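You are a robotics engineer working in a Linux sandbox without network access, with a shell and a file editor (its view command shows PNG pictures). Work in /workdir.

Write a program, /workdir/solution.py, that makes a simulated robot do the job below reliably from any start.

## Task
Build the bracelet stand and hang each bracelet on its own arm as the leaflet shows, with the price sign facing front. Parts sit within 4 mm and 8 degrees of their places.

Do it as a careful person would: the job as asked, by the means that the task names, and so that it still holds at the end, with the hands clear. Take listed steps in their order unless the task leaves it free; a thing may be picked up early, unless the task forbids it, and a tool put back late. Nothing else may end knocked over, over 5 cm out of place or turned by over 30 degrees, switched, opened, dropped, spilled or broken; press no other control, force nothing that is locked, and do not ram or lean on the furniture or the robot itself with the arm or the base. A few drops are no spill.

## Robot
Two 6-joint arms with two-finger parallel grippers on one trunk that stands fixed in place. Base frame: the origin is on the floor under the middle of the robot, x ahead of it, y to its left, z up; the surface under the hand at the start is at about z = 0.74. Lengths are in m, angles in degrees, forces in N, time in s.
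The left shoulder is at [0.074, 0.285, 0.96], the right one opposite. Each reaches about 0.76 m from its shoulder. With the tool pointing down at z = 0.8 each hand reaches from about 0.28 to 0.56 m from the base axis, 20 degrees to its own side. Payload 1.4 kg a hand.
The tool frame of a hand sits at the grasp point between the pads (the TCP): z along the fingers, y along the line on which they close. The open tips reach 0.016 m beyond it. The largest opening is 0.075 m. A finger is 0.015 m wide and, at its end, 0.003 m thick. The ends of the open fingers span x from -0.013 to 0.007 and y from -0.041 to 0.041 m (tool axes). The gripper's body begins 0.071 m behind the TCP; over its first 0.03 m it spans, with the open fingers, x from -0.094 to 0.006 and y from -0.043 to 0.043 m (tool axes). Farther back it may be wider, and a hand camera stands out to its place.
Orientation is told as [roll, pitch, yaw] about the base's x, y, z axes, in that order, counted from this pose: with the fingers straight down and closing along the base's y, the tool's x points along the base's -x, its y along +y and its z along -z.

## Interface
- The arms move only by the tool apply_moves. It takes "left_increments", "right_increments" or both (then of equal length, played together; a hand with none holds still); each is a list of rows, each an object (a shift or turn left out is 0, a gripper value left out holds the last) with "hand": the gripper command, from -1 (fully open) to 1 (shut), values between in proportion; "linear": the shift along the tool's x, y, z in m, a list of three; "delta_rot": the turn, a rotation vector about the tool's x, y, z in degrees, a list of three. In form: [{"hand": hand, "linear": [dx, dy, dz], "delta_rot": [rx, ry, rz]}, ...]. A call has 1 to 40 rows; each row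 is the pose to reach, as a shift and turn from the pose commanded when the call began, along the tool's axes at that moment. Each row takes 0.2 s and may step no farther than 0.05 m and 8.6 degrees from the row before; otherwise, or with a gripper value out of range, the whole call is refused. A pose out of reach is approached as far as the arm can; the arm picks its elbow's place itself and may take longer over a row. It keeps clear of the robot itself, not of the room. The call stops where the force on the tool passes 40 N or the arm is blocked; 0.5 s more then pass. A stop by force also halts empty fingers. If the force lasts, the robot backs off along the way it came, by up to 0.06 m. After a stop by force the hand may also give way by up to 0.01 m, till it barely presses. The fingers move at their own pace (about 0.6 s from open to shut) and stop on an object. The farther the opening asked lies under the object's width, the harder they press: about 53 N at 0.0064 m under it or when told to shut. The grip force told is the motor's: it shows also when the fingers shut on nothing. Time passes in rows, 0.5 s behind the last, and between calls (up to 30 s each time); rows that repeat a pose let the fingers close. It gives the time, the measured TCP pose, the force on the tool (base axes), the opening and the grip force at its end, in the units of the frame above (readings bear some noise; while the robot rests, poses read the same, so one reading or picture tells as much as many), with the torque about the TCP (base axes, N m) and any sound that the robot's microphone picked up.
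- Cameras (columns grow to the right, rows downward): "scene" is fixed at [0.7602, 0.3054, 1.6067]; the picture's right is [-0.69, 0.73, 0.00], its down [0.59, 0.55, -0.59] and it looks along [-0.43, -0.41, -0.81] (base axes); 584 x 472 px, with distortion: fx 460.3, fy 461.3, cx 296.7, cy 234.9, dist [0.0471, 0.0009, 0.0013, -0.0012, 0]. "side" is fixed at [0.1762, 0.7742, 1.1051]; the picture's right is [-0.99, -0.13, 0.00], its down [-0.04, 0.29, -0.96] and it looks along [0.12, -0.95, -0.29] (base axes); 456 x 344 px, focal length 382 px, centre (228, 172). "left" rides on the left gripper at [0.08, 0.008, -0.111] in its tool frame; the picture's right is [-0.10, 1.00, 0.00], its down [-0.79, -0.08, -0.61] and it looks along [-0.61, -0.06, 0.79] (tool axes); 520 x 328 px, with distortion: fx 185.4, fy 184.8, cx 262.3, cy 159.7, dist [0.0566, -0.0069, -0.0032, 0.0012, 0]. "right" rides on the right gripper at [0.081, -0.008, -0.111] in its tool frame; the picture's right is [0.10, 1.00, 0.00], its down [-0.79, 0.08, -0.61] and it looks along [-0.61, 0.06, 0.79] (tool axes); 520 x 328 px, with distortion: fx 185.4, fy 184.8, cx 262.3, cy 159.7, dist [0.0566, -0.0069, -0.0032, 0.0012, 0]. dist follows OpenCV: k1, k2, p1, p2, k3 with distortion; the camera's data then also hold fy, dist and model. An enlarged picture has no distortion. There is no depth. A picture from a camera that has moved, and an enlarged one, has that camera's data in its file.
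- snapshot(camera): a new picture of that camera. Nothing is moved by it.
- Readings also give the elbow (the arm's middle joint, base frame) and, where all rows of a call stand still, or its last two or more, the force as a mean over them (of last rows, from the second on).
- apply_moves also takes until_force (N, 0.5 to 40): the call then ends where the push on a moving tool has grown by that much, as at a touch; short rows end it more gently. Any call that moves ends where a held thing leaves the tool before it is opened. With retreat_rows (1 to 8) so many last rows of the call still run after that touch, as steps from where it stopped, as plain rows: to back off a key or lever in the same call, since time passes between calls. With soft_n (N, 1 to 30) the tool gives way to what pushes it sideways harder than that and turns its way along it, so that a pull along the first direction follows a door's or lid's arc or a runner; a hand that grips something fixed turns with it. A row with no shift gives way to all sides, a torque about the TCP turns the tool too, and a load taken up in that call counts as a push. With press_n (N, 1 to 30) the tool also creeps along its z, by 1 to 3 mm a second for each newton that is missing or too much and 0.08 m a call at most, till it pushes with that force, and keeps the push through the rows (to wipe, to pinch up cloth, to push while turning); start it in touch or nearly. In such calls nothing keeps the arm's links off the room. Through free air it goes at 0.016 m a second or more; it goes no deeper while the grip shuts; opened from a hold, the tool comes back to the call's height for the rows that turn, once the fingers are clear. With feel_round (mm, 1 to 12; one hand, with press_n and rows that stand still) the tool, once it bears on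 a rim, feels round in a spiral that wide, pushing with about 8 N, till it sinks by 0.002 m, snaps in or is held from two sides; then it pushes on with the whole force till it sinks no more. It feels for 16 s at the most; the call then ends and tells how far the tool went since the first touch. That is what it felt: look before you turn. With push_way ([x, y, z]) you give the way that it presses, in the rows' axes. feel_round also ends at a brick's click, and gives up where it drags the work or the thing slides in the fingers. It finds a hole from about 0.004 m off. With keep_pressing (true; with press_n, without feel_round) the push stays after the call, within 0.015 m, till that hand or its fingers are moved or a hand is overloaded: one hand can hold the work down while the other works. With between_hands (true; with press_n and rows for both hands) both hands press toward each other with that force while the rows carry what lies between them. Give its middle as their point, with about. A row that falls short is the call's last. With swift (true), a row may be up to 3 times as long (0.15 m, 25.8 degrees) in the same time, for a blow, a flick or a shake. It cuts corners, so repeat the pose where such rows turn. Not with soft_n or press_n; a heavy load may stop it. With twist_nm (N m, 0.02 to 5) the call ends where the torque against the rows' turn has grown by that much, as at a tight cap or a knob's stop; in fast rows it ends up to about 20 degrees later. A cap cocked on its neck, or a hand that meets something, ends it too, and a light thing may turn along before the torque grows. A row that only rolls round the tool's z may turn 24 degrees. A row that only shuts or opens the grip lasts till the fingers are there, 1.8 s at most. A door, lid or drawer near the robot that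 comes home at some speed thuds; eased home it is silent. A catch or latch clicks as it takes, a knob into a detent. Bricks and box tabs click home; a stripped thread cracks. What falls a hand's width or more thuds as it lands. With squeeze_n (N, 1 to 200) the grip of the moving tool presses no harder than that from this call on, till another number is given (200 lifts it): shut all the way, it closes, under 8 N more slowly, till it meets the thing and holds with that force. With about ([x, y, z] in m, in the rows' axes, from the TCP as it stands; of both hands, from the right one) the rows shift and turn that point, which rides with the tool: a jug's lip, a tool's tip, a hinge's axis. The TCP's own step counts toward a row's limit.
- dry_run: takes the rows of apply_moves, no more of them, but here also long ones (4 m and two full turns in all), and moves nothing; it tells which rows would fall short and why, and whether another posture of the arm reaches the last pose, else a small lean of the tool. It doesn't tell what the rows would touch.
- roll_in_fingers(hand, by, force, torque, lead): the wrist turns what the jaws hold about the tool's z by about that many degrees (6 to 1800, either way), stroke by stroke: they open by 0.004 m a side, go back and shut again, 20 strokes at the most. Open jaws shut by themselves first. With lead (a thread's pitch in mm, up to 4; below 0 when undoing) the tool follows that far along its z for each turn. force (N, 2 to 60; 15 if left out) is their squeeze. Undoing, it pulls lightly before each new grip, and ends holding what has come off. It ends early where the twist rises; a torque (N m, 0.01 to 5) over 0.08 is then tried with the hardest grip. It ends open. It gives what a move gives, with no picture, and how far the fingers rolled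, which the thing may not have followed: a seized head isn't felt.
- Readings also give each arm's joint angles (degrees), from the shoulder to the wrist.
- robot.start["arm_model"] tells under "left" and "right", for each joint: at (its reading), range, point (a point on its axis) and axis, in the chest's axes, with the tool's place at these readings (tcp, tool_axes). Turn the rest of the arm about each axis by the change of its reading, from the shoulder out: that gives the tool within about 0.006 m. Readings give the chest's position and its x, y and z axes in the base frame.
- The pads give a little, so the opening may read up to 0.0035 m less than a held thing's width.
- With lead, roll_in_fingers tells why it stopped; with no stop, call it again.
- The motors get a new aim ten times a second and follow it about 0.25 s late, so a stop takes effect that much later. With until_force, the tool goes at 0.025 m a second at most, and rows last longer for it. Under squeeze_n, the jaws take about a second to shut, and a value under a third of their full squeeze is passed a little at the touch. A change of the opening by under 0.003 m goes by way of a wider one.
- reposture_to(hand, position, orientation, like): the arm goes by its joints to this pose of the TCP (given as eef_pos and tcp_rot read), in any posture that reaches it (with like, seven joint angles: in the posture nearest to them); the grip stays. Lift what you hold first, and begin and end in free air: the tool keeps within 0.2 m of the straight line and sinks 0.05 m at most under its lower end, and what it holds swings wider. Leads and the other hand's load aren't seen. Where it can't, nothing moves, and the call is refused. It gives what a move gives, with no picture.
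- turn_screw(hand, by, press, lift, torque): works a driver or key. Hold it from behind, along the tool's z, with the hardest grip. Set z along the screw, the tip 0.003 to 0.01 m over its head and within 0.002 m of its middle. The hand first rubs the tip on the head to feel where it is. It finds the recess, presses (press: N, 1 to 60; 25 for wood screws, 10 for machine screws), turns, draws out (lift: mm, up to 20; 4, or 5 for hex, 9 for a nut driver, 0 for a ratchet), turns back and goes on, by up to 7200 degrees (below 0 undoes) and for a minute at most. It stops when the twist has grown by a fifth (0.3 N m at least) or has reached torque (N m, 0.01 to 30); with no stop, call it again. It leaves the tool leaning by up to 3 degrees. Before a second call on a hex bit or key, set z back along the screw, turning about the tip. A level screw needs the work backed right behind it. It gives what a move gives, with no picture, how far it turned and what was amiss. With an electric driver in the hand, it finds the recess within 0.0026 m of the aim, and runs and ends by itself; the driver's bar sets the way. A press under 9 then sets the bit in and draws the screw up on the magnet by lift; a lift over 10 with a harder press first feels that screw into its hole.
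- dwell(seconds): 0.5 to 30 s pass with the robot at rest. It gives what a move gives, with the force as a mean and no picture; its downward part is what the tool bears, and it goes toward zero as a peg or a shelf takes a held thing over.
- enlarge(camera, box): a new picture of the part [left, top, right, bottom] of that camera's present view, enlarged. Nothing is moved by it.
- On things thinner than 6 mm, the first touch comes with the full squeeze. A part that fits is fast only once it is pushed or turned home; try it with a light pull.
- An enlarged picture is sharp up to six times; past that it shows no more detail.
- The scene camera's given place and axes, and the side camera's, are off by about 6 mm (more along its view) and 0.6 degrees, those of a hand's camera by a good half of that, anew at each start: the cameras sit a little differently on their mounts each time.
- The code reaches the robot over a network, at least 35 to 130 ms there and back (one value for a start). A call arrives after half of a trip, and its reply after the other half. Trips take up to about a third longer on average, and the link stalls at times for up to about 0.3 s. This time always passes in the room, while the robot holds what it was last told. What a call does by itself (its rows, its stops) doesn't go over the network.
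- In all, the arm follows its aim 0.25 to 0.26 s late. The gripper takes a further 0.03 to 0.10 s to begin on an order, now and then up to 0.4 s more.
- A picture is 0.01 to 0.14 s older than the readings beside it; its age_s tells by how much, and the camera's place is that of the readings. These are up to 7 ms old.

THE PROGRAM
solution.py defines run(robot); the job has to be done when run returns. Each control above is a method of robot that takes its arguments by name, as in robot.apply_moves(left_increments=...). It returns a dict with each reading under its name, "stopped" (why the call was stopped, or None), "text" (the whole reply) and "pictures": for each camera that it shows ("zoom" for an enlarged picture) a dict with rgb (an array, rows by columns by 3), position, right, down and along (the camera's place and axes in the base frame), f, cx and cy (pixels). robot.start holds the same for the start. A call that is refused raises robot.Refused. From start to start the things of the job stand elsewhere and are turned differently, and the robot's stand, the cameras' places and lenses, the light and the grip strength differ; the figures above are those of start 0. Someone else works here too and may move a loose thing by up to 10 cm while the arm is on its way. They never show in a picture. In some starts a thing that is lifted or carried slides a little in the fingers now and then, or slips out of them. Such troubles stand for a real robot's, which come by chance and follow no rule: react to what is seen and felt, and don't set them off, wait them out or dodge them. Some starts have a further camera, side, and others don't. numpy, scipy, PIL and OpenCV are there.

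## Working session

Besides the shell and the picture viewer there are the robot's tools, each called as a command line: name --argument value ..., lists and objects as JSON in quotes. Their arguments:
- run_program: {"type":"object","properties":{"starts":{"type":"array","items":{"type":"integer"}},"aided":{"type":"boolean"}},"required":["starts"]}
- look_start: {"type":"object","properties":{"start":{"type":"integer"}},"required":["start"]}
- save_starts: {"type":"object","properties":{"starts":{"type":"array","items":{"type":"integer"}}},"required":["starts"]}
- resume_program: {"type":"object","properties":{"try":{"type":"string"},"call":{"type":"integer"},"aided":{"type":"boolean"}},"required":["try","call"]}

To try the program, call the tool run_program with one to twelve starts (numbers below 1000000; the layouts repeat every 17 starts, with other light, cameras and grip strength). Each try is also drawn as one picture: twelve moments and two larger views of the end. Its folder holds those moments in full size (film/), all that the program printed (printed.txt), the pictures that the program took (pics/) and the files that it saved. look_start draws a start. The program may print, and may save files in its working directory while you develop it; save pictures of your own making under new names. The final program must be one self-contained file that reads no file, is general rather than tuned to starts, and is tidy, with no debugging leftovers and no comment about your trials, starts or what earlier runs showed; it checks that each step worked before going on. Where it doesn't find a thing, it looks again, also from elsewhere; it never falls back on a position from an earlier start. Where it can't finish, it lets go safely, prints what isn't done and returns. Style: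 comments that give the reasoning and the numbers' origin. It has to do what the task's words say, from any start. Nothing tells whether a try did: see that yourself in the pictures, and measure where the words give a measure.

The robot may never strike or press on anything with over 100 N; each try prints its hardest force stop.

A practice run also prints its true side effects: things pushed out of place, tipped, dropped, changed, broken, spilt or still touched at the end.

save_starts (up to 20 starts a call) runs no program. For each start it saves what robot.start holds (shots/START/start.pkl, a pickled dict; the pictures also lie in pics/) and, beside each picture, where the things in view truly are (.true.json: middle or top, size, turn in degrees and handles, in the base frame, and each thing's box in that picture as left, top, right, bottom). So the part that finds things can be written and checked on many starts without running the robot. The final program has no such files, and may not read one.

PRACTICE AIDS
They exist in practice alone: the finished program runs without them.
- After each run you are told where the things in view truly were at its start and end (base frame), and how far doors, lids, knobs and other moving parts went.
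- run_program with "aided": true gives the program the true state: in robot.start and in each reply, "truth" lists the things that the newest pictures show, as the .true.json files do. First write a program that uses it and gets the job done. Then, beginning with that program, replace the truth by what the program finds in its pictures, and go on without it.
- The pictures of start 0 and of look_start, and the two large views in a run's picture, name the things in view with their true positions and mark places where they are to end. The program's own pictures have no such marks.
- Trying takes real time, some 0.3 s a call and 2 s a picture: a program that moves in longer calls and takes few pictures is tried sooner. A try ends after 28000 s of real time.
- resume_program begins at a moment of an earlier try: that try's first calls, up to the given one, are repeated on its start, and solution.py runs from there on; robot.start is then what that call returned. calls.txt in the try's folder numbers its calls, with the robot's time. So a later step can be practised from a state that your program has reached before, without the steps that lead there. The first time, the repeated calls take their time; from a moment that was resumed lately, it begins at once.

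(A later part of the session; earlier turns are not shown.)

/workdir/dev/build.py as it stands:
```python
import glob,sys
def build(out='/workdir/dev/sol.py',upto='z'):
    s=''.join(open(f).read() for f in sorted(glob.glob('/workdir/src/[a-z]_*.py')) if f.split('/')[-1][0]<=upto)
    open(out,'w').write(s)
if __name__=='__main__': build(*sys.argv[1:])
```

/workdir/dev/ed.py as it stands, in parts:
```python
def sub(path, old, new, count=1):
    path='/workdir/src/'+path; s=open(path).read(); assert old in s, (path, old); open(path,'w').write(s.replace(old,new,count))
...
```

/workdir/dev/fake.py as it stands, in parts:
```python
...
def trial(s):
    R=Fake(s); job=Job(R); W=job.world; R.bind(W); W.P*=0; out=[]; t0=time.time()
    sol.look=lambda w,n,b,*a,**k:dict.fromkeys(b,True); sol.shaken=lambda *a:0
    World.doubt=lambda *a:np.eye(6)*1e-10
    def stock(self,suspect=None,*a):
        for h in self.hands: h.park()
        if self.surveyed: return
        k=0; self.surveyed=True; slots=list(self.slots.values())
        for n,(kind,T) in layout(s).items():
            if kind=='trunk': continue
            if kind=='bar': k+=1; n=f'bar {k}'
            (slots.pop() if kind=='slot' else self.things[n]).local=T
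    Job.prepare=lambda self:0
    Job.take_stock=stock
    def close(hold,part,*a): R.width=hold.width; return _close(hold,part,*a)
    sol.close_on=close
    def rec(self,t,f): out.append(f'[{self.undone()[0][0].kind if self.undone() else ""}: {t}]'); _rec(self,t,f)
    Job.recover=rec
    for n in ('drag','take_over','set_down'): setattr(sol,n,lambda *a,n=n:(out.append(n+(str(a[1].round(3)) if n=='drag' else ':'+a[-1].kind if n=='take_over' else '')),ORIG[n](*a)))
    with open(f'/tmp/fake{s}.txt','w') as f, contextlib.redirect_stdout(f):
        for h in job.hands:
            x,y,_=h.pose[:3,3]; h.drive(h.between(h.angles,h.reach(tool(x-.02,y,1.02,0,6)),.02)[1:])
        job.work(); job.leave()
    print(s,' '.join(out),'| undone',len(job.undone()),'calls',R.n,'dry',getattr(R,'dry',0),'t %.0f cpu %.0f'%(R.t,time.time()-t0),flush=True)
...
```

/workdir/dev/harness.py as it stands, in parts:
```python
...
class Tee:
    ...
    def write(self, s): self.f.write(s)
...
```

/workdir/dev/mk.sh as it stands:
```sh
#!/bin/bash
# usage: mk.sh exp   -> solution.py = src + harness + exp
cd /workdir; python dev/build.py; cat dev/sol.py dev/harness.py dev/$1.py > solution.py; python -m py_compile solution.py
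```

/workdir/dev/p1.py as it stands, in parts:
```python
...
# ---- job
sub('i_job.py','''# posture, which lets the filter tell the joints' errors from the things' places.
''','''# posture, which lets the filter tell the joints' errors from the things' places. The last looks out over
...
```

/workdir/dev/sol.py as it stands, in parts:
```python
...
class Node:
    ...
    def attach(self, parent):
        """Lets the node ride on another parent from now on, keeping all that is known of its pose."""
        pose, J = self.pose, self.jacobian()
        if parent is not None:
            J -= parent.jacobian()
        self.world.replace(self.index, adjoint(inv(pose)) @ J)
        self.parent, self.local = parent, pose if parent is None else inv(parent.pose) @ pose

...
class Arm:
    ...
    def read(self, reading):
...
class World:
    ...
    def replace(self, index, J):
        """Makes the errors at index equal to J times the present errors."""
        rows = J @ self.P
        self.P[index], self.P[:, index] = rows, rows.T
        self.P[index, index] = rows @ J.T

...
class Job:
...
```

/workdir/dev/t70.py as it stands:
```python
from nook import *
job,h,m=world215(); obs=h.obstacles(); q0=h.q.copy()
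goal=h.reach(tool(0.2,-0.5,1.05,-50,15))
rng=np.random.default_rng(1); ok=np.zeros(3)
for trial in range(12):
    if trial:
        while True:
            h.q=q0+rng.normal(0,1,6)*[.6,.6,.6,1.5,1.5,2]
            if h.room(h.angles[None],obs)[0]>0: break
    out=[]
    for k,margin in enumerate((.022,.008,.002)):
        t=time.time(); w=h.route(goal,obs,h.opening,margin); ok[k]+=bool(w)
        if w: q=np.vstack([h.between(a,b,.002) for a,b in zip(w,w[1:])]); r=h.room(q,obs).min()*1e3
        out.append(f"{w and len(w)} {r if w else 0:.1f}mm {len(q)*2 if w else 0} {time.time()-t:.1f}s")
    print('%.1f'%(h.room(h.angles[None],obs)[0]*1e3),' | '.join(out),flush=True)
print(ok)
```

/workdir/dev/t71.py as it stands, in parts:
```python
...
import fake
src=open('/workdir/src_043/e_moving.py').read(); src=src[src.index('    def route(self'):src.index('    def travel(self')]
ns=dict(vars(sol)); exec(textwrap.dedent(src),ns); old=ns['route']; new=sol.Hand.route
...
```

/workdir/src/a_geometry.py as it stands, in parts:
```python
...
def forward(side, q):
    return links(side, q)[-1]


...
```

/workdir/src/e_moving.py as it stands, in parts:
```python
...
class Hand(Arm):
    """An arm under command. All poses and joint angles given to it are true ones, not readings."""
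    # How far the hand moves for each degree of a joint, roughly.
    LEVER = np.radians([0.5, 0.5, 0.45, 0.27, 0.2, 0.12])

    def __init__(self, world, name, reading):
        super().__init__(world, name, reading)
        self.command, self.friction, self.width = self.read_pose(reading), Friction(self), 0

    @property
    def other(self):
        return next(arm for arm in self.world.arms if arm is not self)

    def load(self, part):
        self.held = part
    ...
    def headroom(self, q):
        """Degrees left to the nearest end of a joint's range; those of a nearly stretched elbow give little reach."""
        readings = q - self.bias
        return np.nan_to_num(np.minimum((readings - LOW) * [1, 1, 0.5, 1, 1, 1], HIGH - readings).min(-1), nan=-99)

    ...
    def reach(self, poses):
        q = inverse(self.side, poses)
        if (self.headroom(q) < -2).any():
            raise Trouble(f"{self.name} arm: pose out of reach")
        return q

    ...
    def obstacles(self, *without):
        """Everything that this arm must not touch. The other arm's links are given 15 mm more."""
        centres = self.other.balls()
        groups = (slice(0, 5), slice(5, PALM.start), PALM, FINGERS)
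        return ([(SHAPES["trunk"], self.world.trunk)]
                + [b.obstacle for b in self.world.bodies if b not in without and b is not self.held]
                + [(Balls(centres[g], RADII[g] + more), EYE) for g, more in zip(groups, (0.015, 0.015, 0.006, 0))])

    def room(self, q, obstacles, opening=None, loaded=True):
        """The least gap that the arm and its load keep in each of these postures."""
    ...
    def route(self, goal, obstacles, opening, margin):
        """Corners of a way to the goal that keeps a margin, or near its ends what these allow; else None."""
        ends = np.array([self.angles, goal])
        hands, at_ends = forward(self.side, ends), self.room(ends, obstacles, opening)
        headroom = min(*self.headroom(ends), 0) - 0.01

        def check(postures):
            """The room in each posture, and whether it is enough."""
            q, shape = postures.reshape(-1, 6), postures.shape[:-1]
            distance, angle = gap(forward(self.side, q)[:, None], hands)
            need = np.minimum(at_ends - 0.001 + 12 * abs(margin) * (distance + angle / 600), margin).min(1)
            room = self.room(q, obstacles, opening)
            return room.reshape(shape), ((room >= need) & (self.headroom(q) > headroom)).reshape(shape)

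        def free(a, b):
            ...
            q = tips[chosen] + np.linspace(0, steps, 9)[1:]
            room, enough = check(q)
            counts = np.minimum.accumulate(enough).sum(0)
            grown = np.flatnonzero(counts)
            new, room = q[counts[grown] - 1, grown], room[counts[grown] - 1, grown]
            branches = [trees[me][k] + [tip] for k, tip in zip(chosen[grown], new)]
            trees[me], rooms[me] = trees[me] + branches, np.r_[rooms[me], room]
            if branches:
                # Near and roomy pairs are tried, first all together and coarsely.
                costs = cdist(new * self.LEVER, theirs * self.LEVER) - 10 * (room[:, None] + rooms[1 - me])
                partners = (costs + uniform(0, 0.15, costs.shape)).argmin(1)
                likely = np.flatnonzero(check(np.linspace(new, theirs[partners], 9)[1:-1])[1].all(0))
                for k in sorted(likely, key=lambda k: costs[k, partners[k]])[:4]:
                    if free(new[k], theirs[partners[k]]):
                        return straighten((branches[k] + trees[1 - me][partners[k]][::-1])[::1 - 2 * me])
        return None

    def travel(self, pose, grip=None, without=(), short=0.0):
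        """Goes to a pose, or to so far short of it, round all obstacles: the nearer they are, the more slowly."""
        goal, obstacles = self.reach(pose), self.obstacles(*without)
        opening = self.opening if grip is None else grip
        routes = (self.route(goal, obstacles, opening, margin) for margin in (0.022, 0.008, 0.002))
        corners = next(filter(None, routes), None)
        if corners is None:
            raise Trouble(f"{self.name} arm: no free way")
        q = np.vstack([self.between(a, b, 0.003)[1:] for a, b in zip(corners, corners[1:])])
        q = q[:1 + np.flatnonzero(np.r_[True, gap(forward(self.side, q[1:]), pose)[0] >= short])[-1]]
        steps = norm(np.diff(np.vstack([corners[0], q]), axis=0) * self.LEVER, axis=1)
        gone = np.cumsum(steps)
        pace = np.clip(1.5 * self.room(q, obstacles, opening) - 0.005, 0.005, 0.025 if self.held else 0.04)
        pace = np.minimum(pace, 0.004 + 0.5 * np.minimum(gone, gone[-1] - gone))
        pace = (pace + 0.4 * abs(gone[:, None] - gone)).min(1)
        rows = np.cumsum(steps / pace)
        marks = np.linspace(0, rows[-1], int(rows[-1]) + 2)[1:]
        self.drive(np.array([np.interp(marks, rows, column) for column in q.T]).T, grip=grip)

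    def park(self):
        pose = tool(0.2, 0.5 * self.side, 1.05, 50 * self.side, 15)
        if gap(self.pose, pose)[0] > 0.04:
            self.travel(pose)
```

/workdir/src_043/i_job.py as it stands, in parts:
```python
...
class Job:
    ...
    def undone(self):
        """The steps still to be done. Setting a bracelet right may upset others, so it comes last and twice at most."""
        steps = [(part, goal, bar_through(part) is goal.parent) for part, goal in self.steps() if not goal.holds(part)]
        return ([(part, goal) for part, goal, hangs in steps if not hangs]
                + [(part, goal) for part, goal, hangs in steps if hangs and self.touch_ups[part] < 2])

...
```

```bash
cd /workdir; sleep 45; cat /tmp/a.txt | tail -6; cat > /tmp/e1.py <<'EOF'
import sys; sys.path.insert(0,'/workdir/dev')
from ed import *
sub('e_moving.py','''                # Near and roomy pairs are tried, first all together and coarsely.
                costs = cdist(new * self.LEVER, theirs * self.LEVER) - 10 * (room[:, None] + rooms[1 - me])
''','''                # Pairs that are near, roomy and high are tried, first all together and coarsely.
                merits = [10 * r + 2 * forward(self.side, p)[:, 2, 3] for p, r in ((new, room), (theirs, rooms[1 - me]))]
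                costs = cdist(new * self.LEVER, theirs * self.LEVER) - np.add.outer(*merits)
''')
EOF
python /tmp/e1.py; python dev/build.py; cd dev; python - <<'EOF'
s=open('fake.py').read()
s=s.replace("""    Job.prepare=lambda self:0
""","""        for n in ('sign',): self.things[n].attach(self.things['rack'])
    Job.prepare=lambda self:0
""")
open('fake.py','w').write(s)
EOF
export OMP_NUM_THREADS=1 OPENBLAS_NUM_THREADS=1;  (timeout 500 python t71.py 215 0 > /tmp/a.txt 2>&1; python t70.py | tail -1 >> /tmp/a.txt) & timeout 500 python t71.py 205 6 14 > /tmp/b.txt 2>&1; wait; cat /tmp/a.txt /tmp/b.txt
```

```text
0 drag[0.04 0.   0.  ] | undone 0 calls 213 dry 24 t 775 cpu 94
   old 44 margins [40, 4, 0, 0] [986.64  40.36   3.27   0.97   3.5    0.21]
   new 44 margins [42, 2, 0, 0] [822.91  33.18   3.     0.95   3.84   0.42]
2 drag[0.04 0.   0.  ] | undone 0 calls 227 dry 18 t 825 cpu 83
   old 48 margins [45, 3, 0, 0] [964.17  32.17   2.17   0.97   3.5    0.16]
   new 48 margins [48, 0, 0, 0] [735.33  29.67   2.25   0.94   3.69   0.25]
215 take_over:green | undone 0 calls 207 dry 2 t 705 cpu 164
   old 34 margins [30, 3, 1, 0] [880.35  59.18   7.06   0.95   3.32   0.38]
   new 34 margins [34, 0, 0, 0] [707.53  37.76   1.88   0.93   3.71   0.37]
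0 drag[0.04 0.   0.  ] | undone 0 calls 224 dry 19 t 794 cpu 81
   old 40 margins [39, 1, 0, 0] [1073.4    36.8     3.5     0.97    3.62    0.16]
   new 40 margins [40, 0, 0, 0] [873.    30.7    4.3    0.96   3.95   0.35]
13 take_over:green | undone 0 calls 206 dry 11 t 711 cpu 129
   old 35 margins [35, 0, 0, 0] [743.77  37.83   2.63   0.95   3.31   0.14]
   new 35 margins [35, 0, 0, 0] [606.06  42.74   2.4    0.93   3.63   0.26]
[ 5. 12. 12.]
205  | undone 0 calls 195 dry 1 t 681 cpu 104
   old 33 margins [33, 0, 0, 0] [874.18  40.85   2.55   0.96   3.42   0.12]
   new 33 margins [33, 0, 0, 0] [675.52  27.88   1.82   0.94   3.52   0.25]
6  | undone 0 calls 206 dry 20 t 720 cpu 55
   old 38 margins [38, 0, 0, 0] [988.74  29.37   0.11   0.95   3.61   0.1 ]
   new 38 margins [38, 0, 0, 0] [755.79  24.11   0.11   0.94   3.68   0.28]
14  | undone 0 calls 220 dry 7 t 794 cpu 54
   old 43 margins [43, 0, 0, 0] [1006.98   27.35    0.19    0.96    3.44    0.07]
   new 43 margins [43, 0, 0, 0] [822.33  25.21   0.37   0.95   3.65   0.25]
```

```bash
cd /workdir; grep -n 'travel(' src/*.py | grep -i -E 'without|\(\)' ; cat > /tmp/e1.py <<'EOF'
import sys; sys.path.insert(0,'/workdir/dev')
from ed import *
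sub('e_moving.py','''        """Corners of a way to the goal that keeps a margin, or near its ends what these allow; else None."""
''','''        """Corners of a way to the goal that keeps a margin, or near its ends what these allow; else None.

        With a margin under zero the way may graze things by that much near its ends.
        """
''')
sub('e_moving.py','''            need = np.minimum(at_ends - 0.001 + 12 * abs(margin) * (distance + angle / 600), margin).min(1)
            room = self.room(q, obstacles, opening)
            return room.reshape(shape), ((room >= need) & (self.headroom(q) > headroom)).reshape(shape)
''','''            need = (np.minimum(at_ends - 0.001, margin) + 12 * abs(margin) * (distance + angle / 600)).min(1)
            room = self.room(q, obstacles, opening)
            enough = (room >= np.minimum(need, abs(margin))) & (self.headroom(q) > headroom)
            return room.reshape(shape), enough.reshape(shape)
''')
sub('e_moving.py','''                merits = [10 * r + 2 * forward(self.side, p)[:, 2, 3] for p, r in ((new, room), (theirs, rooms[1 - me]))]
''','''                merits = [10 * gaps + 2 * forward(self.side, postures)[:, 2, 3]
                          for postures, gaps in ((new, room), (theirs, rooms[1 - me]))]
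''')
sub('e_moving.py','def travel(self, pose, grip=None, without=(), short=0.0):','def travel(self, pose, grip=None, short=0.0, margins=MARGINS):')
sub('e_moving.py','self.reach(pose), self.obstacles(*without)','self.reach(pose), self.obstacles()')
sub('e_moving.py','for margin in (0.022, 0.008, 0.002))','for margin in margins)')
sub('e_moving.py','''    LEVER = np.radians([0.5, 0.5, 0.45, 0.27, 0.2, 0.12])
''','''    LEVER = np.radians([0.5, 0.5, 0.45, 0.27, 0.2, 0.12])
    # The gaps that a way is to keep, in the order of preference; the first covers the errors of an unwatched arm.
    MARGINS = (0.022, 0.008, 0.002)
''')
sub('e_moving.py','''            self.travel(pose)
''','''            # The balls stand a little proud of the hand, which may be used up rather than stay caught in a nook.
            self.travel(pose, margins=self.MARGINS + (-0.003,))
''')
sub('i_job.py','''Setting a bracelet right may upset others, so it comes last and twice at most."""''','''Setting a bracelet right may upset others, so it comes last, with four tries."""''')
sub('i_job.py','self.touch_ups[part] < 2','self.touch_ups[part] < 4')
EOF
python /tmp/e1.py; python dev/plain.py; sed -n '/def sprouts/,$p' src/e_moving.py; python dev/build.py; cd dev; export OMP_NUM_THREADS=1 OPENBLAS_NUM_THREADS=1; python t70.py | tail -3 & python fake.py 1; wait
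```

```text
src/e_moving.py:302:    def travel(self, pose, grip=None, without=(), short=0.0):
once only: ['run']
2804 lines; 0 over 120; longest 120
    def sprouts(self, tips, rooms, toward, n=60):
        """Picks postures of a search tree, most where it is thin and has room, and a short step for each."""
        poses = forward(self.side, tips)
        marks = apply(poses, [(0, 0, 0), (0, 0, -0.1)]).reshape(-1, 6)
        weights = (np.maximum(rooms, 0) + 0.002) / (cdist(marks, marks) < 0.03).sum(1) ** 2
        chosen = choice(len(tips), n, p=weights / weights.sum())
        q, poses, sizes = tips[chosen], poses[chosen], np.clip(4 * rooms[chosen, None], 0.04, 0.1)
        # The hand mostly keeps its bearing and goes up and back, as it must in a nook; at times the joints go freely.
        shifts = sizes * (RANDOM.normal(0, 0.45, (n, 3)) + uniform(0, 0.6, (n, 1)) * (UP - poses[:, :3, 2] / 2))
        a, b, c = RANDOM.normal(0, 4, (3, n))
        steps = np.nan_to_num(inverse(self.side, at(*shifts.T) @ poses @ rx(a) @ ry(b) @ rz(c)) - q)
        steps += uniform(0, 1, (n, 1)) ** 3 * 3 * sizes * (toward - q + RANDOM.normal(0, 40, (n, 6)))
        return chosen, steps * sizes / np.maximum(norm(steps * self.LEVER, axis=1, keepdims=True), sizes)

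    def route(self, goal, obstacles, opening, margin):
        """Corners of a way to the goal that keeps a margin, or near its ends what these allow; else None.

        With a margin under zero the way may graze things by that much near its ends.
        """
        ends = np.array([self.angles, goal])
        hands, at_ends = forward(self.side, ends), self.room(ends, obstacles, opening)
        headroom = min(*self.headroom(ends), 0) - 0.01

        def check(postures):
            """The room in each posture, and whether it is enough."""
            q, shape = postures.reshape(-1, 6), postures.shape[:-1]
            distance, angle = gap(forward(self.side, q)[:, None], hands)
            need = (np.minimum(at_ends - 0.001, margin) + 12 * abs(margin) * (distance + angle / 600)).min(1)
            room = self.room(q, obstacles, opening)
            enough = (room >= np.minimum(need, abs(margin))) & (self.headroom(q) > headroom)
            return room.reshape(shape), enough.reshape(shape)

        def free(a, b):
            q = self.between(a, b)
            return check(q[::5])[1].all() and check(q)[1].all()

        def straighten(corners):
            if len(corners) == 1:
                return corners
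            k = next(k for k in range(len(corners) - 1, 0, -1) if k == 1 or free(corners[0], corners[k]))
            return corners[:1] + straighten(corners[k:])

        if free(*ends):
            return list(ends)
        # Two trees of branches grow from the ends in turn, till a straight way joins a new tip to the other tree.
        trees, rooms = [[[end]] for end in ends], [at_ends[:1], at_ends[1:]]
        for me in (0, 1) * 20:
            tips, theirs = (np.array([branch[-1] for branch in trees[k]]) for k in (me, 1 - me))
            chosen, steps = self.sprouts(tips, rooms[me], ends[1 - me])
            q = tips[chosen] + np.linspace(0, steps, 9)[1:]
            room, enough = check(q)
            counts = np.minimum.accumulate(enough).sum(0)
            grown = np.flatnonzero(counts)
            new, room = q[counts[grown] - 1, grown], room[counts[grown] - 1, grown]
            branches = [trees[me][k] + [tip] for k, tip in zip(chosen[grown], new)]
            trees[me], rooms[me] = trees[me] + branches, np.r_[rooms[me], room]
            if branches:
                # Pairs that are near, roomy and high are tried, first all together and coarsely.
                merits = [10 * gaps + 2 * forward(self.side, postures)[:, 2, 3]
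                          for postures, gaps in ((new, room), (theirs, rooms[1 - me]))]
                costs = cdist(new * self.LEVER, theirs * self.LEVER) - np.add.outer(*merits)
                partners = (costs + uniform(0, 0.15, costs.shape)).argmin(1)
                likely = np.flatnonzero(check(np.linspace(new, theirs[partners], 9)[1:-1])[1].all(0))
                for k in sorted(likely, key=lambda k: costs[k, partners[k]])[:4]:
                    if free(new[k], theirs[partners[k]]):
                        return straighten((branches[k] + trees[1 - me][partners[k]][::-1])[::1 - 2 * me])
        return None

    def travel(self, pose, grip=None, short=0.0, margins=MARGINS):
        """Goes to a pose, or to so far short of it, round all obstacles: the nearer they are, the more slowly."""
        goal, obstacles = self.reach(pose), self.obstacles()
        opening = self.opening if grip is None else grip
        routes = (self.route(goal, obstacles, opening, margin) for margin in margins)
        corners = next(filter(None, routes), None)
        if corners is None:
            raise Trouble(f"{self.name} arm: no free way")
        q = np.vstack([self.between(a, b, 0.003)[1:] for a, b in zip(corners, corners[1:])])
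        q = q[:1 + np.flatnonzero(np.r_[True, gap(forward(self.side, q[1:]), pose)[0] >= short])[-1]]
        steps = norm(np.diff(np.vstack([corners[0], q]), axis=0) * self.LEVER, axis=1)
        gone = np.cumsum(steps)
        pace = np.clip(1.5 * self.room(q, obstacles, opening) - 0.005, 0.005, 0.025 if self.held else 0.04)
        pace = np.minimum(pace, 0.004 + 0.5 * np.minimum(gone, gone[-1] - gone))
        pace = (pace + 0.4 * abs(gone[:, None] - gone)).min(1)
        rows = np.cumsum(steps / pace)
        marks = np.linspace(0, rows[-1], int(rows[-1]) + 2)[1:]
        self.drive(np.array([np.interp(marks, rows, column) for column in q.T]).T, grip=grip)

    def park(self):
        pose = tool(0.2, 0.5 * self.side, 1.05, 50 * self.side, 15)
        if gap(self.pose, pose)[0] > 0.04:
            # The balls stand a little proud of the hand, which may be used up rather than stay caught in a nook.
            self.travel(pose, margins=self.MARGINS + (-0.003,))
11.6 None 0.0mm 0 3.0s | 4 11.6mm 1428 1.0s | 5 2.9mm 1540 1.1s
10.8 None 0.0mm 0 2.9s | 6 9.3mm 1410 0.7s | 5 5.2mm 1644 1.5s
[ 5. 12. 12.]
1 take_over:red | undone 0 calls 209 dry 0 t 727 cpu 85
```

```bash
cd /workdir; cp -r src src_044; bash dev/mk.sh exp3
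```

```text
(no output)
```

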